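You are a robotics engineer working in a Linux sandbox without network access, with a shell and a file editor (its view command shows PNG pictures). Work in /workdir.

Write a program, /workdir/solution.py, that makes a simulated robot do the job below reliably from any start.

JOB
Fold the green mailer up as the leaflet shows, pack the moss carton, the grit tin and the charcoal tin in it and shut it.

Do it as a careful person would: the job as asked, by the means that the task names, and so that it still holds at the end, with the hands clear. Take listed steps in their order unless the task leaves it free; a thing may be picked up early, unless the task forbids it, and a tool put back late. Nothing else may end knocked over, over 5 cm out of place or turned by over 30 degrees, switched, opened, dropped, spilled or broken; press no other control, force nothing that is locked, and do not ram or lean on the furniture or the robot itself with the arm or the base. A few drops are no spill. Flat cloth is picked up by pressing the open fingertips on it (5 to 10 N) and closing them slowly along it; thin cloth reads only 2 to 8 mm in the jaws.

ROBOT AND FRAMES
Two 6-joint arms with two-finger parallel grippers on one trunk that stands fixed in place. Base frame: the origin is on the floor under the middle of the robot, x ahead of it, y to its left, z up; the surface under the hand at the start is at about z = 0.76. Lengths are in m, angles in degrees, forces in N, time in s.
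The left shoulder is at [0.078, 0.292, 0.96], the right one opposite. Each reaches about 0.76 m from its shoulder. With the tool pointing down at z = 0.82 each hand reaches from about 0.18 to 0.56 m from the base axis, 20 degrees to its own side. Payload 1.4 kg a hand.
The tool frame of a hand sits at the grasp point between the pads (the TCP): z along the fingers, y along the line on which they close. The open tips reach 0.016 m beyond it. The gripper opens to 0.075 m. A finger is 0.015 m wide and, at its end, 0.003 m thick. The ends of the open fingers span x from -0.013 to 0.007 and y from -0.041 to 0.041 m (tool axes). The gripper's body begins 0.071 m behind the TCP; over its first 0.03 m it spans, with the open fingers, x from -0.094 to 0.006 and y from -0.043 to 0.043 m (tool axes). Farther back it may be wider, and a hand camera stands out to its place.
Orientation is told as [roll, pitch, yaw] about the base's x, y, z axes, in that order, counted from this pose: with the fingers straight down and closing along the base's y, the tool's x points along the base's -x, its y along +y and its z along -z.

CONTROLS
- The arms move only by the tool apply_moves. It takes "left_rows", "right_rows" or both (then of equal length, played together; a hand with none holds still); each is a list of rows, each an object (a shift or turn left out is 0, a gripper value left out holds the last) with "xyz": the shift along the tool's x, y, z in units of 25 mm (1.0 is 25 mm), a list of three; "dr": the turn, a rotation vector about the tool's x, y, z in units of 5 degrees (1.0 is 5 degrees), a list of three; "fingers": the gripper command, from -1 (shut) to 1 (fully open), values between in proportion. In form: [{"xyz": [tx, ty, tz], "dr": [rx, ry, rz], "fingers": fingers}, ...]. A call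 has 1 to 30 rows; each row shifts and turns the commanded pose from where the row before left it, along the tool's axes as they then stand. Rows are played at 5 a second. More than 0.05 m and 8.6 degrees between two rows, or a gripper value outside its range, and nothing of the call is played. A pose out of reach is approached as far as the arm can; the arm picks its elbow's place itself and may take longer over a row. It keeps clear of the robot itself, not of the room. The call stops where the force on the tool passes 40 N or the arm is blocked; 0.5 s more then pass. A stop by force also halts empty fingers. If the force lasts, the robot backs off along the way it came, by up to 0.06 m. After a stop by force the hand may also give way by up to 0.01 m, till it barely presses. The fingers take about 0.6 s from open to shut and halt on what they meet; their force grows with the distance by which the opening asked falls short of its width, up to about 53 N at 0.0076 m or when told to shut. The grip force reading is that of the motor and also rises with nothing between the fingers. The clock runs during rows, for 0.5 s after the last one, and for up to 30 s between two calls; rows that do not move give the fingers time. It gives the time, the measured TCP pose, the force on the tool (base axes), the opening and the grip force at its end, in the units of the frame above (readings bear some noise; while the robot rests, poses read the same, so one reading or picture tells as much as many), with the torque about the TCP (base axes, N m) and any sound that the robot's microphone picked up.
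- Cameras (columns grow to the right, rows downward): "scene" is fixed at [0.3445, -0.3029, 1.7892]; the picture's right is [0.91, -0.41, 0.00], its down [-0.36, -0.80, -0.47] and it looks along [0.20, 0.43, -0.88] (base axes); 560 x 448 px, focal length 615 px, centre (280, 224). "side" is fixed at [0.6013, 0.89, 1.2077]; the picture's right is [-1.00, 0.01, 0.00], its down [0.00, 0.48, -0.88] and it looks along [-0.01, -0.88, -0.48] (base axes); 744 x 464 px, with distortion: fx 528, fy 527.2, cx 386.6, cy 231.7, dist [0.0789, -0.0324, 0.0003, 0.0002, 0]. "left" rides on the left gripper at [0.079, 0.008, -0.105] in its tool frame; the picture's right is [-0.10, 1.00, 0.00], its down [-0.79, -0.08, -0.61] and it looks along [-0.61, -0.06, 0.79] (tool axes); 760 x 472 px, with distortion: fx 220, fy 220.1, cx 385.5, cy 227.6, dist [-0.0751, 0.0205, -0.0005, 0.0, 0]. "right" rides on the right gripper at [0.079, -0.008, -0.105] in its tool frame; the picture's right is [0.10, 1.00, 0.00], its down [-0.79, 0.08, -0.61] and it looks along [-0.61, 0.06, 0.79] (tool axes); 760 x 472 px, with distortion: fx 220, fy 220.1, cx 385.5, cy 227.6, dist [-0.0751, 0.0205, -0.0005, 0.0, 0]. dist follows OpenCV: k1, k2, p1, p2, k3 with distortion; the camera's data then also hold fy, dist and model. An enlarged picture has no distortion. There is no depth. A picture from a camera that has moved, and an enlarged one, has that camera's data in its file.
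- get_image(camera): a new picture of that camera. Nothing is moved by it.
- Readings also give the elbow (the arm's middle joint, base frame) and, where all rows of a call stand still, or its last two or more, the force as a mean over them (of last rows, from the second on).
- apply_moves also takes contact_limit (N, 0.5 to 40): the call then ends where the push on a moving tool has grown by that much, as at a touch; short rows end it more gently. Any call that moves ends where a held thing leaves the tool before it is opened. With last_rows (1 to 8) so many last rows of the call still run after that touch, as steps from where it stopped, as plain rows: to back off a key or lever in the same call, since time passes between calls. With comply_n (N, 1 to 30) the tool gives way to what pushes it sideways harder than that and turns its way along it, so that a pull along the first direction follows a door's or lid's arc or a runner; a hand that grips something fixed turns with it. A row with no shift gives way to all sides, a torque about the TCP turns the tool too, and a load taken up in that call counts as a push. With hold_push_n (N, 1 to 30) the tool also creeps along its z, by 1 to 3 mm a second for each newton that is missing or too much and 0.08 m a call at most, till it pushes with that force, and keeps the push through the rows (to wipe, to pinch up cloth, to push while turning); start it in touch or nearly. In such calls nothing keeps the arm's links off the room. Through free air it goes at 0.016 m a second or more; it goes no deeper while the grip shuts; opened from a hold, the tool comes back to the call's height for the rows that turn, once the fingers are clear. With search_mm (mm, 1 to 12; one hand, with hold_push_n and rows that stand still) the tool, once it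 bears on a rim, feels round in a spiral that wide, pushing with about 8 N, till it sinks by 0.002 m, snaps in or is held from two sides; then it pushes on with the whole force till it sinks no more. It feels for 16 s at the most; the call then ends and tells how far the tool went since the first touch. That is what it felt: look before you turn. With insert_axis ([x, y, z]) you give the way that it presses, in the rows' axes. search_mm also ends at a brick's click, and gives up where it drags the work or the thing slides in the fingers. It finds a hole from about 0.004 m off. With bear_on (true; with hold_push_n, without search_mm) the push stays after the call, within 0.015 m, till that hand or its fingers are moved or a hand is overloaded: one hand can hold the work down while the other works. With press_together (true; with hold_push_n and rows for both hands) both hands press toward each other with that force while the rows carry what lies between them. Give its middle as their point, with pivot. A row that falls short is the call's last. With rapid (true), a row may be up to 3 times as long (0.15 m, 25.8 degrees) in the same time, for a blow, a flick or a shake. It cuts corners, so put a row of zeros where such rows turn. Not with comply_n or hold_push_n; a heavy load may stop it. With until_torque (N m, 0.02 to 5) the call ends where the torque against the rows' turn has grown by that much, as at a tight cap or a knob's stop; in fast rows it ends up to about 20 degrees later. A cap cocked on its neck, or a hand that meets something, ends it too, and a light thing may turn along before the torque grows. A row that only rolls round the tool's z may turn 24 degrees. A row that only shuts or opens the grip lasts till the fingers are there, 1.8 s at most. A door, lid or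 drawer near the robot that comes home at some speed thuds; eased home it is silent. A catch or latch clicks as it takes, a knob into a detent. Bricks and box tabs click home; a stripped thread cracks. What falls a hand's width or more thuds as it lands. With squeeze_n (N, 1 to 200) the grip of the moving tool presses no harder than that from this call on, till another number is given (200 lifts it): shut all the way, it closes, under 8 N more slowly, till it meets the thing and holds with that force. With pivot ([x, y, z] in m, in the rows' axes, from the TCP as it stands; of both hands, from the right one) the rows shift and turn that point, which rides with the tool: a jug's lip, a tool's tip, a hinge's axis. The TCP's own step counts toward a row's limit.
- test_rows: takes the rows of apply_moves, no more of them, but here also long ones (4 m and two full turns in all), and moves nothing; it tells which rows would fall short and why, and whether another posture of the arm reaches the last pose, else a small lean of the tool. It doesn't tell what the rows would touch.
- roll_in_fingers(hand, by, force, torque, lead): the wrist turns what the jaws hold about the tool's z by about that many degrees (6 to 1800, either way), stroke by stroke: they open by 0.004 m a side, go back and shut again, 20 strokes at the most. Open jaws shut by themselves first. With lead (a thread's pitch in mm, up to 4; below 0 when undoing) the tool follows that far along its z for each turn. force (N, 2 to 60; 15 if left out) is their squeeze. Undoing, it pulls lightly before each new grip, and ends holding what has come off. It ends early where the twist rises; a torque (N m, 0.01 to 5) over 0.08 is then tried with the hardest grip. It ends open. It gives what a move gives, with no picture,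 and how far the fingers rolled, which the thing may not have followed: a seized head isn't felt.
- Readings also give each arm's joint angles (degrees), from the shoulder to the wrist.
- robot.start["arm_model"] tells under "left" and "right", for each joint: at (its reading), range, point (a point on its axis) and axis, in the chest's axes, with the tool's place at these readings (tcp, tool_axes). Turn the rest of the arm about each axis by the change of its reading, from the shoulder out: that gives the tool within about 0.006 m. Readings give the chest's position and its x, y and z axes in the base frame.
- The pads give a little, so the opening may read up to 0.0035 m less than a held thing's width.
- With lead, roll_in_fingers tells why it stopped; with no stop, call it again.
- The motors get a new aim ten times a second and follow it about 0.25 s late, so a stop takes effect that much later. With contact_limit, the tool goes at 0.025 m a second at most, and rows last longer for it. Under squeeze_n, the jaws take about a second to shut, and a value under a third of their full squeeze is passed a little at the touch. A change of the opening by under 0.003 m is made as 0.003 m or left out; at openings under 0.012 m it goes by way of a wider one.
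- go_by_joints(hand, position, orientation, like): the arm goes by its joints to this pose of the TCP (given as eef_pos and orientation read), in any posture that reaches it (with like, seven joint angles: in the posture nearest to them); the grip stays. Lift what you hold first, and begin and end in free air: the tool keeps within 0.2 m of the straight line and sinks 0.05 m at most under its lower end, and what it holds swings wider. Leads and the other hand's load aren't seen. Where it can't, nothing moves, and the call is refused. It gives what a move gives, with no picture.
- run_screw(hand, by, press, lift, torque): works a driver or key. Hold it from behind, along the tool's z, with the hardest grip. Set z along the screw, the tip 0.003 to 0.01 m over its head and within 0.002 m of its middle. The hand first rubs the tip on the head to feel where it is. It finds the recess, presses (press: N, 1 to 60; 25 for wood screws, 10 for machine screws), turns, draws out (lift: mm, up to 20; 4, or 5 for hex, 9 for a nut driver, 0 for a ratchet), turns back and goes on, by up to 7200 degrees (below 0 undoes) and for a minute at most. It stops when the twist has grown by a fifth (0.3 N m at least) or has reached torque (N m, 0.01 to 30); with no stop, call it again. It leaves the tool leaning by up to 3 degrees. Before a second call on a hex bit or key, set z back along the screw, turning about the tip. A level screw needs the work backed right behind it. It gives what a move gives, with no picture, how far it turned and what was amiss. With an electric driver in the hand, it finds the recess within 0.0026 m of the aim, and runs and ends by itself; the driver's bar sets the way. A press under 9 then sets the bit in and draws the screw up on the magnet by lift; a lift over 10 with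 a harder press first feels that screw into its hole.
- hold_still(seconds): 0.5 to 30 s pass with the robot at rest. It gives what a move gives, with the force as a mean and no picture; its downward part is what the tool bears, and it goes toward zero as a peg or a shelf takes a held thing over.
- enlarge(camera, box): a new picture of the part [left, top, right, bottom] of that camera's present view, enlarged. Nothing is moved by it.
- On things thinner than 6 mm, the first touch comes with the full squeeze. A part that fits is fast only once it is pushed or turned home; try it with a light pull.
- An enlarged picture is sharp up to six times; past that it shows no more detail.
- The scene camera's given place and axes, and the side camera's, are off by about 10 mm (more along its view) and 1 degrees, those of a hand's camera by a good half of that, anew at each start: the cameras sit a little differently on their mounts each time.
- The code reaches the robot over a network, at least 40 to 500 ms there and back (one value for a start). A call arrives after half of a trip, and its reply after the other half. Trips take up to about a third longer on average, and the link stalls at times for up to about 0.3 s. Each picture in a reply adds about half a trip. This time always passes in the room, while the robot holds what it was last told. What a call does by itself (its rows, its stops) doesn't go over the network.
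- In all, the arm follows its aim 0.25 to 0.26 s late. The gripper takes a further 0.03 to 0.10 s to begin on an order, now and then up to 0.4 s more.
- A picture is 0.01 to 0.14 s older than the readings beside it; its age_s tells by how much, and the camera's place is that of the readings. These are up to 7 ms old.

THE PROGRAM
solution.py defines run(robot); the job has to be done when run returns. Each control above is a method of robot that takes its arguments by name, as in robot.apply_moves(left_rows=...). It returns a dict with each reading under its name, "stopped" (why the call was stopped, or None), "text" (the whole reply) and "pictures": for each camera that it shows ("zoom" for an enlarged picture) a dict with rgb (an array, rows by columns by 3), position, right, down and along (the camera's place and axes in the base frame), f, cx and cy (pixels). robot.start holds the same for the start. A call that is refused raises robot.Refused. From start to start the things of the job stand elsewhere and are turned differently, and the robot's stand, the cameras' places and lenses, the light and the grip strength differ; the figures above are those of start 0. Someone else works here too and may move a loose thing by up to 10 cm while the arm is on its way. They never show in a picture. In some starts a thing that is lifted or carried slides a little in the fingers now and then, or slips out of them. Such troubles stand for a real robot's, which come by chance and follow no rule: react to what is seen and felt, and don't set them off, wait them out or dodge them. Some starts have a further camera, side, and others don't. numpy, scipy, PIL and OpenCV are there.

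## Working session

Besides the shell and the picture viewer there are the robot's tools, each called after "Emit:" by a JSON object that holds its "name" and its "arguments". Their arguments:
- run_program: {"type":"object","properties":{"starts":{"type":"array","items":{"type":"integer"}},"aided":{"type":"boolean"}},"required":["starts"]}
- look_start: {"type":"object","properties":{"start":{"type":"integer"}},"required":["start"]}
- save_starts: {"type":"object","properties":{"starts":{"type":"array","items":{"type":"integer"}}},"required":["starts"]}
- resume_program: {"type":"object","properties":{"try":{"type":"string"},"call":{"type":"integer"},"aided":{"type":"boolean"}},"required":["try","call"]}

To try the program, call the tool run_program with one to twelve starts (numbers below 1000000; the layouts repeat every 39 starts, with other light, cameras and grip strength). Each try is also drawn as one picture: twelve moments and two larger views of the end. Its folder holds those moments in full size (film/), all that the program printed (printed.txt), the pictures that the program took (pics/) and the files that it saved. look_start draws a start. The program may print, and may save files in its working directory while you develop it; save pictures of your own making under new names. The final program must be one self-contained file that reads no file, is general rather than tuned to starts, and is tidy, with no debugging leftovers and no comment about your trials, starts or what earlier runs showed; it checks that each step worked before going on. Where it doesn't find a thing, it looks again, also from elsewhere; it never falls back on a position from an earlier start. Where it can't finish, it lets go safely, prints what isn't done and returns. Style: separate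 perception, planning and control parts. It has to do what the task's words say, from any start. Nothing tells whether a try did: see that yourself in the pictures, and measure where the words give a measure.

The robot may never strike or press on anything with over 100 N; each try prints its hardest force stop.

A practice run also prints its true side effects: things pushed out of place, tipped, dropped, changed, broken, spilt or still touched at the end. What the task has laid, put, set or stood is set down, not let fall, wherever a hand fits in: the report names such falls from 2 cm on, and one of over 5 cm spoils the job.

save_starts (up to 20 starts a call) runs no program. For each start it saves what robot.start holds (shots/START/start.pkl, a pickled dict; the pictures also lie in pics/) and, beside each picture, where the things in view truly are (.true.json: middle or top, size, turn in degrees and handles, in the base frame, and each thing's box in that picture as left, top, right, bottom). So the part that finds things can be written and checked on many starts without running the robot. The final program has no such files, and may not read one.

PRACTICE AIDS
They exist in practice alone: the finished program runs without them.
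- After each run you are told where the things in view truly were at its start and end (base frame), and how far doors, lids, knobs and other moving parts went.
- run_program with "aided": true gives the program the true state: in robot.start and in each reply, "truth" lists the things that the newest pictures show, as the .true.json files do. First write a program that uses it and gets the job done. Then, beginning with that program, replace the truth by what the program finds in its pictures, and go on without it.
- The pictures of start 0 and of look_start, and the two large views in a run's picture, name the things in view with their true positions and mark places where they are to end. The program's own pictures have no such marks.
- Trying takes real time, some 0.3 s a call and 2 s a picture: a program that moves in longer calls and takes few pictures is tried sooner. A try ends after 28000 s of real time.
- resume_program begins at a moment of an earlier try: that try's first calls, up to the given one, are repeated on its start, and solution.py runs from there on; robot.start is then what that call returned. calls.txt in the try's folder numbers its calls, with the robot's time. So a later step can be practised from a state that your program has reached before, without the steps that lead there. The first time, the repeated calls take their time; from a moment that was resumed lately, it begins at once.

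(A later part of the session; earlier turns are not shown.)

```bash
cd /workdir; cat src/e_job.py
```

```text
# ======================================================================================
# The job
# ======================================================================================

Step = collections.namedtuple('Step', 'goal measure wanted needed action')


class Job(Worker):
    """The leaflet's steps, each with the measure that tells whether it has been done."""

    TRIES = 6

    def __init__(self, robot):
        super().__init__(robot)
        self.surveyed = self.goods_known = False
        self.station, self.variant, self.furthest = None, 0, 0

    def steps(self):
        do = functools.partial

        def fold(goal, name, wanted, needed, action):
            return Step(goal, lambda: self.mailer.angles[name], wanted, needed, action)

        def side(hand):
            return [fold(f'raise the {hand} side wall', f'{hand} outer', 25, 15, do(self.raise_side, hand)),
                    Step(f'lock the {hand} inner wall', lambda: hand in self.latched, 1, 1, do(self.roll_over, hand))]

        return [
            Step('find the mailer and the goods', lambda: self.surveyed, 1, 1, self.take_stock),
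            fold('raise the front wall', 'front', 62, 54, self.raise_front),
            Step('set the mailer where both hands reach it', self.at_station, 1, 1, self.set_out),
            fold('lift the lid', 'back', 15, 10, self.lift_back),
            fold('raise the back wall', 'back', 55, 43, self.swing_back),
            fold('stand the front wall upright', 'front', 81, 62, self.overbend),
            *(fold(f'turn the {name} in', name, 78, 45, do(self.turn_ear, name))
              for name in (f'{hand} {end} ear' for hand in SIDE for end in ('back', 'front'))),
            *side('right'), *side('left'),
            Step('find the goods', lambda: self.goods_known, 1, 1, self.check_goods),
            *(Step(f'pack the {name}', do(self.stowed, name), 2, 1, do(self.pack, name)) for name in GOODS),
            fold('bend the tuck flap', 'tuck', 40, 25, self.bend_tuck),
            *(fold(f'bend the {hand} wing', f'{hand} wing', 84, 76, do(self.curl_wing, hand))
              for hand in ('right', 'left', 'right')),
            fold('shut the lid', 'lid', 87, 84, self.shut)]

    def work(self):
        """Always do the first step that is not done; one that is nearly done is tried twice at most."""
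        steps, tries = self.steps(), collections.Counter()
        while True:
            due = [index for index, step in enumerate(steps) if step.measure() < (
                step.wanted if index >= self.furthest and tries[index] < 2 else step.needed)]
            if not due:
                return
            index, self.furthest = due[0], max(self.furthest, due[0])
            if tries[index] >= self.TRIES:
                raise Trouble(f'could not {steps[index].goal}')
            tries[index] += self.attempt(steps[index])

    def attempt(self, step):
        """Do a step, and tidy up if it goes wrong. Returns for how much of a try that counts."""
        try:
            step.action()
            return 1
        except Trouble as trouble:
            print(f'While trying to {step.goal}: {trouble}.')
            if isinstance(trouble, NoWay) and self.station is not None:
                self.station, self.variant = None, self.variant + 1
            self.goods_known &= len(self.room.contents) == len(GOODS) and 'pack' not in step.goal
            with contextlib.suppress(Trouble):
                self.recover() if self.surveyed else self.withdraw()
            return 0.4 if isinstance(trouble, Moved) else 1

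    def undone(self):
        return [step.goal for step in self.steps() if step.measure() < step.needed]

    # The blank

    def take_stock(self):
        if not self.hands.cameras:
            self.survey()
        self.look()
        self.find_goods()
        self.surveyed = True

    def lay_out(self):
        """Slide the blank to where a finger gets at its front edge."""
        shift = self.room.prying_place(self.mailer)
        goal = self.mailer.pose[:3, 3] + shift
        for _ in range(3):
            if norm(shift) < 0.012:
                break
            self.perform(first_of(lambda hand: self.options(hand, [drag_ways(self.mailer, shift)], ANY_POSTURE), SIDE)[0])
            shift = goal - self.mailer.pose[:3, 3]
        self.release()

    def floor_holds(self, hand, later, spots, force):
        variants = [press_ways(self.mailer, (u, SIDE[hand] * v), force, later) for u, v in spots]
        return self.options(hand, variants, ANY_POSTURE, alone=True)

    def edge_options(self, hand, build, pitches, alone=False):
        return self.finger_options(hand, lambda finger: [build(self.mailer, SIDE[hand] * v, finger) for v in (28, 50)],
                                   pitches, around(0, 20, 5), alone)

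    def lever(self, hands):
        """Bend the flat front wall up so far that a finger gets under it."""
        stroke = first_of(lambda peak, hand: self.edge_options(
            hand, functools.partial(lever_ways, peak=peak), either(2.5)), (32, 27), hands)[0]
        self.approach(stroke)
        self.hands.follow(stroke.part(0, 4))
        self.hands.grip(stroke.hand, 0, 7, squeeze_n=12)
        if self.hands.width(stroke.hand) < 0.055:
            raise Trouble('the finger has slid over the edge of the front wall')
        self.hands.follow(stroke.part(4, 10), rest=4, squeeze_n=8)
        self.hands.follow(stroke.part(10), squeeze_n=200)
        self.mailer = stroke.ways[-1].mailer
        self.look('front')

    def wedge_team(self, force, hand):
        works = self.edge_options(hand, wedge_ways, around(22, 3, 3), alone=True)
        spots = itertools.product((12, 24), (0, 20, 45))
        return self.planner.team(self.floor_holds(OTHER[hand], [self.mailer.folded({'front': 135})], spots, force), works)

    def raise_front(self):
        self.release()
        if self.mailer.angles['front'] < 15:
            self.lay_out()
        hands = ['left', 'right'][::1 if yaw_of(self.mailer.pose) < 25 else -1]
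        for _ in range(2):
            if self.mailer.angles['front'] < 5:
                self.lever(hands)
        if self.mailer.angles['front'] < 4:
            raise Trouble('the front wall has sprung back flat')
        self.release()
        hold, work = first_of(self.wedge_team, (22, 17, 13, 10), hands)
        self.press_on('floor', hold)
        self.look()
        self.perform(work.moved(self.mailer.pose @ inverse(work.ways[0].mailer.pose)), 'front')

    def wall_grips(self, hand, angles=(), moves=(), spots=(30, 55), slant=25):
        """Strokes that grip the front wall, turn it to angles, and make moves with the mailer."""
        variants = [front_grip_ways(self.mailer, SIDE[hand] * v, angles) for v in spots]
        return self.options(hand, [carrying(ways, moves) for ways in variants],
                            postures(self.mailer.pose, either(0), around(-SIDE[hand] * slant, 30, 5), either(-90, 90)))

    def at_station(self):
        return self.station is not None and (self.hold is not None or self.mailer.distance(self.station) < 0.06)

    def set_out(self):
        """Take the mailer by its front wall and slide it to a good place."""
        self.release()
        station = self.room.work_place(self.mailer, 0 if self.latched else 12, self.variant)
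        if self.mailer.angles['back'] < 15:
            station = max((self.room.work_place(self.mailer, yaw, self.variant) for yaw in (12, 17, 7)), key=self.lift_room)
        for _ in range(2):
            if self.mailer.distance(station) > 0.015:
                moves = slide(self.mailer.pose, station)
                self.grip('carry', first_of(lambda hand: self.wall_grips(hand, moves=moves), ('right', 'left'))[0], len(moves))
                self.let_go()
                self.look()
        self.station = station

    # Back wall, front wall and ears

    def lift_options(self, flat, slant):
        """Strokes that slip a finger under the lid's corner; the flatter it lies, the less it drags the blank."""
        tipped = flat.moved(rolled(flat, 'left', 11, 130) @ flat.pose)
        slip = [lid_way(flat, 0, 0, out, 248).but(mailer=tipped) for out in (42, -4)]
        choices = postures(flat.pose, around(15, 20, 5), around(-slant, 4, 4), around(5, 15, 5))
        return self.options('left', [slip + lift_ways(flat)], choices, alone=True)

    def lift_room(self, station):
        """How well the lid can be lifted with the mailer at a station."""
        with contextlib.suppress(NoWay):
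            return round(self.lift_options(self.mailer.level.moved(station), 62)[0].score / 0.004)
        return -np.inf

    def lift_back(self):
        """Tip the blank so that the left hand gets astride the lid, then lift the lid against a held floor."""
        self.release()
        flat, roll = self.mailer.level, rolled(self.mailer, 'left', 11, 130)
        works = first_of(self.lift_options, [flat], (62, 58, 54))
        spots = ((20, 20), (20, 45), (-10, 20), (20, 65), (-10, 65), (-25, 65))
        press, work = self.planner.team(self.floor_holds('right', [flat.folded({'back': 84})], spots, 15), works)
        self.grip('front', self.planner.team(self.wall_grips('right', moves=[roll]), [work.part(0, 2)])[0])
        self.approach(work)
        self.tilt(roll)
        self.hands.follow(work.part(0, 2))
        self.tilt()
        self.let_go()
        self.mailer = flat
        self.go('right', press.poses[0], 0)
        self.hands.follow(press.part(1, 4))
        self.hold = Hold('floor', press, press.ways[3])
        self.look()
        self.worked.update(['back', 'lid'])
        self.hands.run(work.along(*lift_ways(flat.moved(self.mailer.pose))))
        self.mailer = self.mailer.folded({'back': 30})
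        self.look('back')

    def side_holds(self):
        """Strokes that press the right side wall on the table, clear of the front and back walls as they swing."""
        later = [self.mailer.folded({name: angle}) for name, angle in (
            ('back', 100), ('back', 135), ('front', 110), ('front', 140), ('front', 165))]
        variants = [press_ways(self.mailer, (u, -v), 16, later, 0.06) for u in (-15, 5) for v in (150, 180)]
        return self.options('right', variants, postures(
            self.mailer.pose, around(10, 30, 15), around(30, 20), around(0, 90, 30)), alone=True)

    def hold_side(self):
        if not self.holds('side', 'right'):
            if self.hold is not None:
                self.let_go() if self.holds('floor', 'right') else self.release()
            self.press_on('side', self.side_holds()[0])
            self.look()

    def swing_back(self):
        self.hold_side()
        choices = postures(self.mailer.pose, around(15, 30), around(-54, 12, 4), around(0, 30))
        work = first_of(lambda peak: self.options('left', [swing_ways(self.mailer, peak)], choices), (134, 128, 122))[0]
        self.perform(work, 'back')

    def overbend(self):
        self.hold_side()
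        variants = [fold_ways(self.mailer, 'front', (-110, v), 162, sag=0.012, dwell=12) for v in (25, -25)]
        self.perform(self.options('left', variants, ANY_POSTURE)[0], 'front', 'left front ear', 'right front ear')

    def hold_upright(self, hand):
        """Grip the front wall, hold it upright and press the mailer on the table by it."""
        if not self.holds('upright', hand):
            self.release()
            moves = [rolled(self.mailer, 'right', 13, 110)] if hand == 'left' else []
            self.grip('upright', self.wall_grips(hand, (89,), moves, (45, 30), 32)[0], 1)
            self.bear_down()
            self.look()

    def turn_ear(self, name):
        hand = name.split()[0]
        self.hold_upright(OTHER[hand])
        choices = postures(self.mailer.pose, around(18, 30, 6), around(-SIDE[hand] * 32, 18, 6), around(SIDE[hand] * 65, 48, 12))
        work = first_of(lambda peak: self.options(hand, [ear_ways(self.mailer, name, peak)], choices), (158, 150, 142))[0]
        self.perform(work, name, *['back'] * ('back' in name))

    # Side walls

    def hold_right_wall(self):
        """Grip the finished right wall, and slide the mailer by it to where the left hand has room."""
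        if not self.holds('wall', 'right'):
            self.release()
            station = self.room.work_place(self.mailer, 0, self.variant)
            moves = slide(self.mailer.pose, station)
            moves.append(moves[-1] @ rolled(self.mailer, 'left', 13, 95))
            variants = [side_grip_ways(self.mailer, 'right', u) for u in (0, -10, 10, 20)]
            grips = self.options('right', [carrying(ways, moves) for ways in variants],
                                 postures(self.mailer.pose, around(45, 15, 5), either(0), either(0)))
            self.grip('wall', grips[0], len(moves) - 1)
            self.station = station
            self.look()

    def raise_side(self, hand):
        """Tip the mailer so that a hand gets under its side, and swing the outer wall up."""
        if hand == 'right':
            self.hold_upright('left')
            self.turn_wall('front', -5)
        else:
            self.hold_right_wall()
        roll = rolled(self.mailer, hand, 13, 110 if hand == 'right' else 95)
        lifted = self.mailer.moved(roll @ self.mailer.pose)
        work = self.options(hand, [heave_ways(self.mailer, lifted, hand, u) for u in (0, -10, 10)], postures(
            self.mailer.pose, around(10, 30), around(-SIDE[hand] * 50, 10, 5), around(0, 30, 15)))[0]
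        self.approach(work)
        self.tilt(roll)
        self.hands.follow(work.part(0, 2))
        self.tilt()
        self.bear_down()
        self.worked.update(side_parts(hand))
        self.hands.follow(work.part(2))
        self.mailer = self.mailer.folded({f'{hand} outer': 40})
        if hand == 'right':
            self.turn_wall('front', 5)
            self.bear_down()
        self.look(f'{hand} outer', f'{hand} top')

    def hold_back_ear(self):
        """Stand the back wall up by its left ear, so that the right inner wall passes the ears."""
        choices = postures(self.mailer.pose, around(40, 15, 5), either(0), either(0))
        self.grip('ear', self.options('left', [ear_grip_ways(self.mailer, 'left')], choices)[0], 2)
        self.bear_down(8)
        self.look()
        if abs(self.mailer.angles['back'] - NEARLY_UPRIGHT) > 2:
            self.turn_wall('back', np.clip(NEARLY_UPRIGHT - self.mailer.angles['back'], -4, 2))
            self.bear_down(8)

    def roll_over(self, hand):
        if hand == 'left':
            self.hold_right_wall()
            self.bear_down()
        elif self.mailer.angles['right top'] + self.mailer.angles['right inner'] < 90:
            self.hold_upright('left')
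        else:
            self.release()
            self.hold_back_ear()
        ears = {f'{hand} {end} ear': 90 for end in ('front', 'back')}
        work = self.options(hand, [roll_over_ways(self.mailer.folded(ears), hand)],
                            postures(self.mailer.pose, either(44), either(0), either(0)))[0]
        self.approach(work)
        self.hands.follow(work.part(0, 8))
        self.mailer = self.mailer.folded(ears | {f'{hand} outer': 88, f'{hand} top': 65, f'{hand} inner': 35})
        if self.holds('upright', 'left'):
            self.let_go()
            self.look()
            self.hold_back_ear()
        else:
            self.look()
        work = work.along(*roll_over_ways(self.mailer, hand))
        self.hands.follow(work.part(8, -1))
        clicks = self.latch(work.part(-1))
        self.hands.follow(work.along(above(work.ways[-1], 0.07, opening=0.03, speed=0.08)))
        if clicks:
            self.latched.add(hand)
            self.mailer = self.mailer.folded(dict.fromkeys(side_parts(hand), 90) | {'front': 89, 'back': 90})
            self.release()
        else:
            raise Trouble('the tabs have not clicked into their slots')

    def latch(self, pinch):
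        """Pinch a rolled wall and press on it with the palm till both tabs click. Returns the clicks heard."""
        hands, hand, way, before = self.hands, pinch.hand, pinch.ways[0], self.hands.clicks
        deep = above(way, -0.007, swing=turn(self.mailer.along(Y), 14))
        low = way.but(place=carry(pinch.poses[0], PALM) + 0.001 * Z, point=PALM, speed=0.06)
        hands.follow(pinch, rest=4)
        for attempt, (squeeze, force) in enumerate(((6, 20), (4, 23), (6, 22), (9, 24))):
            if attempt == 2:
                hands.follow(pinch.along(low.but(opening=0.034), low.but(opening=0.034, push=-14 * Z)), rest=4)
            if hands.width(hand) > 0.0115:
                hands.follow(pinch.along(way.but(opening=0.04), deep.but(opening=0.04), deep), rest=4)
            if not 0.007 < hands.width(hand) < 0.0115:
                break
            with contextlib.suppress(Bump):
                hands.follow(pinch.along(*palm_ways(low, force)), rest=0, squeeze_n=squeeze)
            if hands.clicks >= before + 2:
                break
            if self.holds('ear', 'left'):
                self.turn_wall('back', (-3, 0, 4, 0)[attempt])
                self.bear_down(8)
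            hands.follow(pinch.along(low), rest=4, squeeze_n=200)
        hands.follow(pinch.along(low.but(opening=0.016), way.but(opening=0.03)), squeeze_n=200)
        return hands.clicks - before

    # Packing

    def check_goods(self):
        self.release()
        self.find_goods()
        self.goods_known = True

    def stowed(self, name):
        """2 if a good is in its berth, 1 if it is elsewhere in the mailer, else 0."""
        return 1 + in_berth(name, self.room.contents[name]) if name in self.room.contents else 0

    def grasps(self, hand, variants):
        """The best stroke for each tilt of the tool against a good."""
        other = self.hands.balls(OTHER[hand])
        strokes = ranked([stroke for ways in variants for stroke in self.planner.strokes(hand, ways, GRASPS, other)])
        return {stroke.rotation.tobytes(): stroke for stroke in strokes[::-1]}

    def picks(self, hand, name, pose, build=pick_ways):
        return self.grasps(hand, [build(self.mailer, name, pose @ frame(turn(Z, spin)))
                                  for spin in range(0, 360, 20 if name in ROUND else 180)])

    def plan_packing(self, hand, name):
        """Strokes that pick a good up and stow it, or else set it down where it can be picked up so."""
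        headings = -SIDE[hand] * np.arange(25, 56, 5) if name in ROUND else [0]
        stows = self.grasps(hand, [stow_ways(self.mailer, name, heading) for heading in headings])
        picks = first_of(lambda roll: self.picks(hand, name, self.room.poses(self.mailer)[name],
                                                 functools.partial(pick_ways, roll=roll)), (0, 7, -7, 14, -14))
        with contextlib.suppress(NoWay):
            return *matching(picks, stows), True
        for spot in itertools.islice(self.room.free_spots(name, self.mailer), 40):
            with contextlib.suppress(NoWay):
                matching(self.picks(hand, name, spot), stows)
                return *matching(picks, self.picks(hand, name, spot, set_down_ways)), False
        raise NoWay(f'the {name} is out of reach')

    def pack(self, name):
        self.release()
        pick, put, stowing = first_of(lambda hand: self.plan_packing(hand, name), ('right', 'left'))
        pick = self.pick_up(name, pick)
        try:
            self.hands.follow(pick.part(2).but(opening=0))
            self.put_down(name, put, stowing)
        except Trouble:
            if self.hands.laden and self.hands.width(pick.hand) > 0.03:
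                self.put_down(name, pick.along(*put_ways(*[pick.ways[1].but(opening=GOODS[name][1])] * 2, 0.05)), False)
            raise
        finally:
            self.hands.laden = False
        self.check_goods()

    def pick_up(self, name, pick):
        """Look at a good from just above it and grip it. Returns the stroke as it was corrected."""
        hand, planned = pick.hand, self.room.poses(self.mailer)[name]
        self.go(hand, pick.poses[0], pick.ways[0].opening, rest=2)
        pose, sureness = locate_good([self.hands.view(hand)], name, planned, self.room, self.mailer)
        shift = (pose - planned)[:3, 3]
        if sureness < 0.15 or norm(shift) > 0.016 or abs(wrap(yaw_of(pose) - yaw_of(planned), 180)) > 15:
            raise Moved(f'the {name} has been moved')
        pick = pick.moved(frame(place=shift))
        self.hands.follow(pick.part(0, 2))
        self.hands.grip(hand, 0, 7, squeeze_n=20)
        if abs(self.hands.width(hand) - GOODS[name][1]) > 0.008:
            raise Trouble(f'the fingers have missed the {name}')
        self.hands.laden = True
        self.room.note(name, None, self.mailer)
        return pick

    def put_down(self, name, put, stowing):
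        hand = put.hand
        for _ in range(3):
            self.go(hand, put.poses[0], 0, load=0.03)
            planned = self.mailer.pose
            if stowing:
                self.look()
                put = put.moved(self.mailer.pose @ inverse(planned))
            if self.mailer.distance(planned) < 0.009:
                break
        if self.hands.width(hand) < 0.03:
            raise Trouble(f'the {name} has slipped out of the fingers')
        self.hands.follow(put.part(0, 3).but(opening=0))
        self.hands.follow(put.part(3, 5).but(opening=0))
        self.hands.laden = False
        self.hands.grip(hand, put.ways[5].opening, 3, squeeze_n=200)
        self.room.note(name, frame(put.ways[4].swing, put.ways[4].place - GRASP_HEIGHT), self.mailer)
        self.hands.follow(put.part(6))

    # Closing

    def hold_rim(self, hand, works):
        """Press the mailer down by its front wall, clear of the other hand's work; returns the best stroke for that."""
        if self.holds('rim', hand):
            with contextlib.suppress(NoWay):
                return works()[0]
        self.release()
        grips = self.wall_grips(hand, spots=(20, 10, 30, 42), slant=35)
        self.grip('rim', self.planner.team(grips, works(alone=True))[0])
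        self.bear_down()
        self.look()
        return works()[0]

    def tuck_options(self, alone=False):
        variants = [twist_ways(self.mailer, v, give, peak)
                    for give, peak in ((18, 110), (22, 108), (22, 102)) for v in (-40, -10)]
        choices = postures(self.mailer.pose, either(0), around(30, 30, 5), either(-90, 90))
        return self.options('right', variants, choices, alone)

    def wing_options(self, hand, alone=False):
        return self.finger_options(hand, lambda finger: [curl_ways(self.mailer, hand, finger, 164)],
                                   around(0, 10), around(-SIDE[hand] * 68, 16, 4), alone)

    def bend_tuck(self):
        work = self.hold_rim('left', self.tuck_options)
        self.approach(work)
        self.hands.follow(work.part(0, 2))
        self.hands.grip('right', 0)
        if self.hands.width('right') < 0.0008:
            raise Trouble('the fingers have missed the tuck flap')
        self.worked.update(['tuck', 'lid'])
        self.hands.follow(work.part(2, 9), rest=6)
        self.hands.follow(work.part(9, 11))
        self.hands.grip('right', work.ways[-1].opening, 3)
        self.hands.follow(work.part(12))
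        self.mailer = work.ways[-1].mailer
        self.look('lid', 'tuck')

    def curl_wing(self, hand):
        work = self.hold_rim(OTHER[hand], functools.partial(self.wing_options, hand))
        self.approach(work)
        self.worked.add(f'{hand} wing')
        self.hands.run(work, 0.018)
        self.mailer = work.ways[-1].mailer
        self.look(f'{hand} wing')

    def shut(self):
        self.release()
        work = first_of(lambda hand: self.finger_options(
            hand, lambda finger: [shut_ways(self.mailer, finger, SIDE[hand] * v) for v in (10, 35)],
            either(0), around(-SIDE[hand] * 20, 20, 5)), ('right', 'left'))[0]
        self.approach(work)
        self.hands.run(work, 0.022)
        self.mailer = work.ways[-1].mailer
        self.withdraw()
        self.look('lid', 'tuck')


def run(robot):
    job = Job(robot)
    try:
        job.work()
    except Trouble as trouble:
        print(f'Giving up: {trouble}. Not done: {"; ".join(job.undone())}.')
    with contextlib.suppress(Trouble):
        job.release()
```

```bash
cd /workdir; cat src/d_ctl.py src/d_work.py
```

```text
# ======================================================================================
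# Control
# ======================================================================================

class Bump(Trouble):
    """A move was stopped before its end."""


class Hands:
    """Moves the two hands through true poses with given pushes, and takes the pictures."""

    def __init__(self, robot):
        self.robot, self.reading = robot, robot.start
        self.arms = {hand: Arm(hand) for hand in SIDE}
        self.aim = {hand: self.read_pose(hand) for hand in SIDE}
        self.opening = {hand: self.reading[f'{hand}_opening'] for hand in SIDE}
        self.push = {hand: np.zeros(3) for hand in SIDE}
        self.adrift = set(SIDE)  # the hands whose commanded pose is only roughly known
        self.cameras = {}
        self.clicks = 0
        self.laden = False

    def read_pose(self, hand):
        roll, pitch, yaw = self.reading[f'{hand}_orientation']
        return frame(turn(Z, yaw) @ turn(Y, pitch) @ turn(X, roll) @ Arm.DOWN,
                     self.reading[f'{hand}_eef_pos'])

    def joints(self, hand):
        return self.arms[hand].true_joints(self.read_pose(hand), -self.push[hand])

    def pose(self, hand):
        return self.arms[hand].true_pose(self.read_pose(hand), -self.push[hand])

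    def tip(self, hand, point=TIP):
        return carry(self.pose(hand), point)

    def force(self, hand, point=TIP):
        arm = self.arms[hand]
        return arm.exerted(arm.solve(self.aim[hand]), arm.solve(self.read_pose(hand)), point)

    def astray(self, hand):
        """Whether a free hand rests further from its aim than friction explains."""
        step = difference(self.aim[hand], self.read_pose(hand))
        return norm(step[:3]) > 0.006 or norm(step[3:]) > 1.5

    def width(self, hand):
        return self.reading[f'{hand}_opening']

    def balls(self, hand):
        return self.arms[hand].balls(self.joints(hand), self.width(hand))

    def view(self, camera, box=None):
        """A new picture, with the camera's pose as far as it has been measured."""
        if box is None:
            picture = self.robot.get_image(camera=camera)['pictures'][camera]
        else:
            picture = self.robot.enlarge(camera=camera, box=box)['pictures']['zoom']
        view = View(picture)
        if camera in self.cameras:
            view.pose = self.cameras[camera]
        elif camera in SIDE and self.arms[camera].mount is not None:
            view.pose = self.pose(camera) @ self.arms[camera].mount
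            view.doubt = np.r_[[0.002] * 3, [0.5] * 3]
        view.blockers = tuple(np.concatenate(part) for part in zip(*map(self.balls, SIDE)))
        return view

    def send(self, **arguments):
        """Make one call of rows; returns why it was stopped, if it was."""
        try:
            self.reading = self.robot.apply_moves(**arguments)
        except self.robot.Refused as refusal:
            return f'refused: {refusal}'
        self.clicks += (self.reading.get('heard') or '').count('click')
        return self.reading['stopped'] or ''

    def play(self, steps, rest=2, **options):
        """Play each hand's list of (motors' aim, opening), one row for each, and let them rest."""
        rows = {}
        for hand, aims in steps.items():
            rows[hand] = []
            for aim, opening in aims:
                pose = self.arms[hand].forward(aim)
                step = difference(self.aim[hand], pose)
                rows[hand].append({'xyz': (step[:3] / 0.025).tolist(), 'dr': (step[3:] / 5).tolist(),
                                   'fingers': float(np.clip(2 * opening / WIDE - 1, -1, 1))})
                self.aim[hand], self.opening[hand] = pose, opening
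        count = max(map(len, rows.values())) + rest
        for first in range(0, count, 30):
            reason = self.send(**options, **{f'{hand}_rows': (part + [{}] * count)[first:min(first + 30, count)]
                                             for hand, part in rows.items()})
            if reason or 'approached as far as' in self.reading['text']:
                meant = {hand: [(self.arms[hand].solve(self.aim[hand]), self.opening[hand])] for hand in SIDE}
                for hand in SIDE if reason else rows:
                    self.aim[hand] = self.read_pose(hand)
                    self.adrift.add(hand)
                if 'left the tool' in reason and not self.laden:
                    row = re.search(r'row (\d+)', reason)
                    done = first + (max(int(row.group(1)), 1) if row else 30)
                    return self.resume(meant | steps, done, rest, **options)
                for hand in SIDE if reason else rows:
                    self.push[hand] = np.zeros(3)
                raise Bump(reason or 'a pose was out of reach')

    def anchor(self, hand, place):
        """Make a commanded pose certain again: go by the joints to a place close by, pointing down."""
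        with contextlib.suppress(self.robot.Refused):
            self.reading = self.robot.go_by_joints(hand=hand, position=place.tolist(), orientation=[0, 0, 0],
                                                   like=list(self.reading[f'{hand}_joint angles']))
            if not self.reading['stopped']:
                self.aim[hand] = frame(Arm.DOWN, place)
                self.adrift.discard(hand)

    def resume(self, steps, done, rest, **options):
        """Go on with steps that were cut short because card slid in the fingers."""
        left = {}
        for hand, aims in steps.items():
            (aim, opening), *later = aims[min(done, len(aims)) - 1:]
            start = self.arms[hand].solve(self.aim[hand])
            count = int(3 * self.rows_between(hand, start, aim)) + 1
            left[hand] = [(joints, opening) for joints in np.linspace(start, aim, count + 1)[1:]] + later
        self.play(left, rest, **options)

    def rows_between(self, hand, start, end):
        step = difference(*self.arms[hand].forward(np.array([start, end])))
        return max(norm(step[:3]) / 0.036, norm(step[3:]) / 7.5)

    def travel(self, hand, path, opening, rest=1):
        """Follow closely spaced joint angles through free air."""
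        arm = self.arms[hand]
        aims = np.clip(arm.motor_aim(arm.base @ arm.forward(path[1:])), Arm.LOW, Arm.HIGH)
        aims = np.vstack([arm.solve(self.aim[hand]), aims])
        times = np.cumsum([0] + [self.rows_between(hand, a, b) + 1e-6 for a, b in zip(aims, aims[1:])])
        count = int(times[-1] + 3)
        speeds = np.minimum(1, 0.35 * np.minimum(np.arange(count) + 1, count - np.arange(count)))
        ticks = np.cumsum(speeds) / speeds.sum() * times[-1]
        self.push[hand] = np.zeros(3)
        self.play({hand: [(np.array([np.interp(t, times, column) for column in aims.T]), opening)
                          for t in ticks]}, rest)

    def follow(self, *strokes, rest=2, **options):
        """Run strokes of one hand or of both, waypoint by waypoint and in step."""
        steps = {stroke.hand: [] for stroke in strokes}
        last = {hand: (self.arms[hand].solve(self.aim[hand]), self.opening[hand]) for hand in steps}
        for index in range(len(strokes[0].ways)):
            goals, count = {}, 1
            for stroke in strokes:
                hand, way, arm = stroke.hand, stroke.ways[index], self.arms[stroke.hand]
                aim = arm.motor_aim(stroke.poses[index], way.push, way.point)
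                if np.isnan(aim).any():
                    raise NoWay('a pose is out of reach')
                goals[hand], self.push[hand] = (aim, way.opening), way.push
                travel = norm(carry(arm.forward(aim) - arm.forward(last[hand][0]), TIP))
                count = max(count, self.rows_between(hand, last[hand][0], aim), 5 * travel / way.speed - 0.2)
            for hand, goal in goals.items():
                steps[hand] += zip(*(np.linspace(a, b, int(np.ceil(count)) + 1)[1:]
                                     for a, b in zip(last[hand], goal)))
            last = goals
        self.play(steps, rest, **options)

    def reaches(self, stroke):
        arm = self.arms[stroke.hand]
        return all(arm.leeway(arm.motor_aim(pose, way.push, way.point)) > 1 for pose, way in zip(stroke.poses, stroke.ways))

    def run(self, stroke, limit=1.):
        """Follow a stroke; at waypoints that are checked, make up for what the tip falls short, if it is within a limit."""
        done, shift = 0, np.zeros(3)
        for index, way in enumerate(stroke.ways):
            for _ in range(way.checks):
                parts = [stroke.part(min(done, index), index + 1).moved(frame(place=share * shift)) for share in (1, 0.5, 0)]
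                self.follow(next(filter(self.reaches, parts), parts[-1]))
                done = index + 1
                short = carry(stroke.poses[index], way.point) - self.tip(stroke.hand, way.point)
                if norm(short) > limit:
                    raise Bump('the fingers are held back')
                if norm(short) < 0.003 or norm(self.force(stroke.hand, way.point) - way.push) > 7:
                    break
                shift = limited(shift + limited(short, 0.012), 0.028)
            if way.dwell:
                self.reading = self.robot.hold_still(seconds=way.dwell)
            if way.checks > 1:
                shift = np.zeros(3)
        if done < len(stroke.ways):
            self.follow(stroke.part(done))

    def grip(self, hand, opening, rest=4, **options):
        self.play({hand: [(self.arms[hand].solve(self.aim[hand]), opening)]}, rest, **options)

    def ease(self, hand, pose):
        """Move slowly to a nearby pose with no push, or as far toward it as things allow."""
        with contextlib.suppress(Trouble):
            way = Way(carry(pose, TIP), None, self.opening[hand], speed=0.05)
            self.follow(Stroke(hand, [way], pose[:3, :3]), rest=1)

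    def slacken(self, hand):
        """Take all load off a hand where it is, and loosen its grip."""
        if self.push[hand].any() or norm(self.force(hand)) > 6:
            self.ease(hand, self.pose(hand))
        width = self.width(hand)
        with contextlib.suppress(Trouble):
            self.grip(hand, min(width + 0.016, WIDE) if width > 0.001 else 0, 2, squeeze_n=200)


PARK = {'left': frame(Arm.DOWN, [0.30, 0.37, 1.02]), 'right': frame(Arm.DOWN, [0.30, -0.35, 1.02])}
LOOKOUTS = [(0.30, 0.35, 1.02), (0.40, 0.17, 1.02), (0.36, 0.47, 1.02), (0.30, 0.08, 1.04)]  # x, y to its own side, z
CREASE_RANGES = {'front': (0, 110), 'back': (0, 100), 'lid': (-10, 92), 'tuck': (0, 110)} | {
    f'{hand} {part}': span for hand in SIDE for part, span in (
        ('front ear', (-50, 110)), ('back ear', (-20, 110)), ('outer', (0, 90)), ('top', (0, 100)),
        ('inner', (0, 100)), ('wing', (0, 110)))}

Hold = collections.namedtuple('Hold', 'kind stroke way')


class Worker:
    """Keeps track of how things stand, and takes the hands to their work and away from it."""

    def __init__(self, robot):
        self.hands = Hands(robot)
        self.arms = self.hands.arms
        start = {name: View(picture) for name, picture in robot.start['pictures'].items()}
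        self.seats = {hand: inverse(self.hands.read_pose(hand)) @ start[hand].pose for hand in SIDE}
        self.scene, self.views = start['scene'], []
        self.planner = Planner(self.arms, Room(*find_table(self.scene)))
        self.mailer = Mailer(on_table(5, 0, 0))
        self.hold = None
        self.worked, self.latched = set(), set()

    @property
    def room(self):
        return self.planner.room

    # Looking

    def survey(self):
        """Find the blank, and measure the arms and cameras against it."""
        for hand in SIDE:
            self.park(hand)
        blank = self.find_blank()
        sightings, mounts = [], {}
        for hand in SIDE:
            views = []
            for pose in self.planner.survey_poses(hand, blank, self.seats[hand], self.hands.balls(OTHER[hand])):
                self.go(hand, pose, WIDE, rest=2)
                views.append(self.hands.view(hand))
                camera, information, fit = camera_from_blank(views[-1], blank, [0.02] * 3 + [3] * 3)
                if fit > 0.5:
                    sightings.append((hand, self.hands.read_pose(hand), camera, information))
            mounts[hand] = mount_from_fingers(views[:3], self.seats[hand])
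            self.park(hand)
            before, self.scene = self.scene, self.hands.view('scene')
            if blank_shift(before, self.scene, blank) > 0.003:
                raise Moved('the blank has been moved')
            if sum(sighting[0] == hand for sighting in sightings) < 4:
                raise Trouble(f'the {hand} camera does not see the blank')
        self.mailer = calibrate(self.arms, sightings, mounts, self.seats, blank)
        self.scene.pose = self.hands.cameras['scene'] = camera_from_blank(
            self.scene, self.mailer, [0.015] * 3 + [1.5] * 3, (14, 8, 5, 3, 2))[0]
        self.planner.room = Room(*find_table(self.scene))

    def find_blank(self):
        for _ in self.lookouts(SIDE):
            self.scene = self.hands.view('scene')
            blank, share = find_blank([self.scene])
            if share > 0.5:
                return blank
        raise Trouble('the flat mailer is not to be seen')

    def lookouts(self, hands):
        """Take hands to one place after another, from which they see and at which they hide other things."""
        for index, place in enumerate(LOOKOUTS):
            for hand in hands:
                if index == 0:
                    self.park(hand)
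                elif index < 3 or hand == 'right':
                    self.go(hand, frame(Arm.DOWN, np.multiply(place, [1, SIDE[hand], 1])), rest=2)
            yield

    def close_up(self, place, half=110):
        """An enlarged picture from the scene camera."""
        reach, size = np.array([half, 0.8 * half]), np.array(self.scene.rgb.shape[1::-1])
        middle = np.clip(self.scene.pixels(place), reach, size - reach).round()
        return self.hands.view('scene', np.r_[middle - reach, middle + reach].astype(int).tolist())

    def spreads(self, guess):
        """By how much each crease that is still free may be off its angle in a guessed state."""
        fixed = [name for hand in self.latched for name in side_parts(hand)] + ['floor'] * (guess.angles['floor'] == 0)
        spreads = {name: 4 if name in ('floor', 'back', 'lid') else 6 if name in self.worked else 2.5
                   for name in PANELS if name not in fixed}
        return spreads | ({'front': 2, 'back': 2} if self.latched else {})

    def guesses(self, expected, changed):
        """The expected state, and others that it may be mistaken for: tipped back on the lid, or bent higher up."""
        level = expected.level
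        tips = (12, 24) if self.hold is None and 'back' in self.worked and level.angles['back'] < 40 else ()
        tops = [name for name in changed if name.endswith('top') and level.angles[name] < 25]
        return [level, *(level.folded({'floor': tip, 'back': tip}) for tip in tips),
                *(level.folded({name: 55}) for name in tops)]

    def look(self, *changed):
        """Fit the mailer's state to new pictures; the named creases may be at any angle."""
        self.worked.update(changed)

        def fit(guess, names):
            spreads = self.spreads(guess)
            return sight_mailer(self.views, guess, spreads, {
                name: span for name, span in CREASE_RANGES.items() if name in names and spreads.get(name, 0) > 2})

        def sight(expected, names):
            return max((fit(guess, names) for guess in self.guesses(expected, names)), key=lambda result: result.score)

        self.views = [self.close_up(self.mailer.at(40, 0, 60)), *map(self.hands.view, SIDE)]
        sighting = sight(self.mailer, changed)
        if sighting.agreement < 0.55:
            moved = self.mailer if self.hold else relocated(self.hands.view('scene'), self.mailer, 2, 60)
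            self.views[0] = self.close_up(moved.at(40, 0, 60))
            sighting = max(sighting, sight(moved, self.worked), key=lambda result: result.agreement)
        if sighting.agreement < 0.35:
            raise Trouble('the mailer is not seen as it should be')
        self.mailer = sighting.mailer
        return sighting.agreement

    def find_goods(self):
        """Find the goods and their tray; goods that are known to be in the mailer may stay unseen."""
        room, views, found = self.room, [], {}
        for _ in self.lookouts(['right']):
            views += [self.hands.view('scene'), self.hands.view('right'), *self.views[:2]]
            for name, rough in find_goods(views, room, self.mailer).items():
                pose, sureness = locate_good(views, name, rough, room, self.mailer)
                if sureness > 0.3:
                    found[name] = pose
            unseen = [name for name in GOODS if name not in found and name not in room.contents]
            tray = find_tray(found)
            if not unseen and (tray is not None or room.tray is not None):
                break
        for name, pose in found.items():
            room.note(name, pose, self.mailer)
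        room.tray = room.tray if tray is None else tray
        if unseen:
            raise Trouble(f'the {unseen[0]} is not to be seen')

    # Choosing

    def options(self, hand, variants, choices, alone=False):
        """The strokes for variants of waypoints, best first; unless alone, clear of the other arm as it stands."""
        other = None if alone else self.hands.balls(OTHER[hand])
        strokes = [stroke for rank, ways in enumerate(variants)
                   for stroke in self.planner.strokes(hand, ways, (choices[0], choices[1] + 0.5 * rank), other)]
        return ranked(strokes)

    def finger_options(self, hand, build, pitches, rolls, alone=False):
        """The strokes that one finger leads, with the fingers one behind the other and either in front."""
        other = None if alone else self.hands.balls(OTHER[hand])
        return ranked([stroke for finger in (-1, 1) for ways in build(finger) for stroke in self.planner.strokes(
            hand, ways, postures(self.mailer.pose, pitches, rolls, either(90 * finger)), other)])

    # Moving

    def go(self, hand, pose, opening=None, rest=1, load=0.):
        """Take a hand to a pose through free air."""
        opening = self.hands.opening[hand] if opening is None else opening
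        start, goal = self.hands.joints(hand), self.arms[hand].joints_at(pose)
        other = self.hands.balls(OTHER[hand])
        if not sphere_gaps(*self.arms[hand].balls(goal, opening), *other) > Planner.APART / 2:
            raise NoWay(f'the {hand} hand cannot get there')
        for width in (opening, self.hands.opening[hand]):
            path = self.planner.path(hand, start, goal, width, self.mailer, other, load)
            if path is not None:
                return self.hands.travel(hand, path, width, rest)
        raise NoWay(f'the {hand} hand finds no free way')

    def parked(self, hand):
        return norm(self.hands.tip(hand) - carry(PARK[hand], TIP)) < 0.045

    def park(self, hand):
        if not self.parked(hand):
            self.go(hand, PARK[hand], rest=2)
        if hand in self.hands.adrift or self.hands.astray(hand):
            self.hands.anchor(hand, PARK[hand][:3, 3])

    def approach(self, stroke):
        """Go to the start of a stroke, and make sure that a loose mailer is still where it was."""
        self.go(stroke.hand, stroke.poses[0], stroke.ways[0].opening)
        if self.hold is None:
            planned = self.mailer
            self.look()
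            if self.mailer.distance(planned.pose) > 0.009:
                raise Moved('the mailer has been moved')
            self.mailer = planned

    def perform(self, stroke, *changed):
        self.approach(stroke)
        self.worked.update(changed)
        self.hands.run(stroke)
        self.mailer = stroke.ways[-1].mailer
        self.look(*changed)

    # Holding

    def holds(self, kind, hand):
        return self.hold is not None and (self.hold.kind, self.hold.stroke.hand) == (kind, hand)

    def press_on(self, kind, stroke):
        self.approach(stroke)
        self.hands.follow(stroke.part(1, 4))
        self.hold = Hold(kind, stroke, stroke.ways[3])
        self.mailer = self.mailer.level

    def grip(self, kind, stroke, moves=0):
        """Take hold of a wall, and make the stroke's first moves with it."""
        self.approach(stroke)
        self.hands.follow(stroke.part(0, 2))
        self.hands.grip(stroke.hand, 0)
        if not 0.0008 < self.hands.width(stroke.hand) < 0.0135:
            raise Trouble(f'the {stroke.hand} hand has not got hold of the wall')
        self.hands.run(stroke.part(2, 3 + moves))
        self.hold = Hold(kind, stroke, stroke.ways[2 + moves])
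        self.mailer = self.hold.way.mailer

    def tilt(self, move=np.eye(4)):
        """Move the gripped mailer away from where it stands, or back there."""
        self.hands.follow(self.hold.stroke.along(carried(self.hold.way, move).but(speed=0.04)))

    def bear_down(self, force=12):
        """Press the gripped mailer on the table, as hard as the arm's give allows."""
        _, stroke, way = self.hold
        share = min(0.09 / self.arms[stroke.hand].lag(way.poses(stroke.rotation), -force * Z), 1)
        self.hands.follow(stroke.along(way.but(push=-share * force * Z, speed=0.04)))

    def turn_wall(self, name, angle):
        """Turn the front or the back wall by an angle, in the hand that grips it."""
        way = self.hold.way
        turned = way.mailer.folded({name: way.mailer.angles[name] + angle})
        move = turned.frames[name] @ inverse(way.mailer.frames[name])
        self.hold = self.hold._replace(way=carried(way, move).but(mailer=turned))
        self.mailer = self.mailer.folded({name: self.mailer.angles[name] + angle})
        self.tilt()

    def let_go(self):
        """Take the load off, open the fingers, and leave the way the hand came."""
        _, stroke, way = self.hold
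        first, second = stroke.ways[:2]
        loose = Way(way.place, way.mailer, first.opening, facing=way.facing, swing=way.swing)
        if self.hands.push[stroke.hand].any():
            self.hands.follow(stroke.along(loose.but(opening=way.opening, speed=0.05)), rest=1)
        if loose.opening != way.opening:
            self.hands.grip(stroke.hand, loose.opening, 3)
        self.hold = None
        back = way.swing @ first.swing.T @ (first.place - second.place)
        self.hands.follow(stroke.along(loose.but(place=way.place + back, facing=0 * Z)), rest=0)

    def release(self):
        """Take both hands away from the mailer, the one that holds it last, and look at it."""
        if self.hold is not None:
            self.park(OTHER[self.hold.stroke.hand])
            self.let_go()
        if not all(map(self.parked, SIDE)):
            self.withdraw()
            self.look()

    def withdraw(self, hands=SIDE):
        """Park hands; one that finds no way first draws back a little."""
        for attempt, hand in itertools.product(range(5), hands):
            try:
                self.park(hand)
            except Trouble:
                if attempt:
                    pose = self.hands.pose(hand)
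                    self.hands.ease(hand, frame(place=0.04 * unit(Z - pose[:3, 2])) @ pose)

    def recover(self):
        """After a mishap: take both hands away, one that holds the mailer last, and see how things stand."""
        holders = [self.hold.stroke.hand] if self.hold else []
        for hands in ([hand for hand in SIDE if hand not in holders], holders):
            for hand in hands:
                self.hands.slacken(hand)
            if not all(map(self.parked, hands)):
                with contextlib.suppress(Trouble):
                    self.look(*self.worked)
            self.withdraw(hands)
        self.hold = None
        for _ in self.lookouts(SIDE):
            with contextlib.suppress(Trouble):
                self.look(*self.worked)
                return self.withdraw()
        raise Trouble('the mailer is not to be seen')
```

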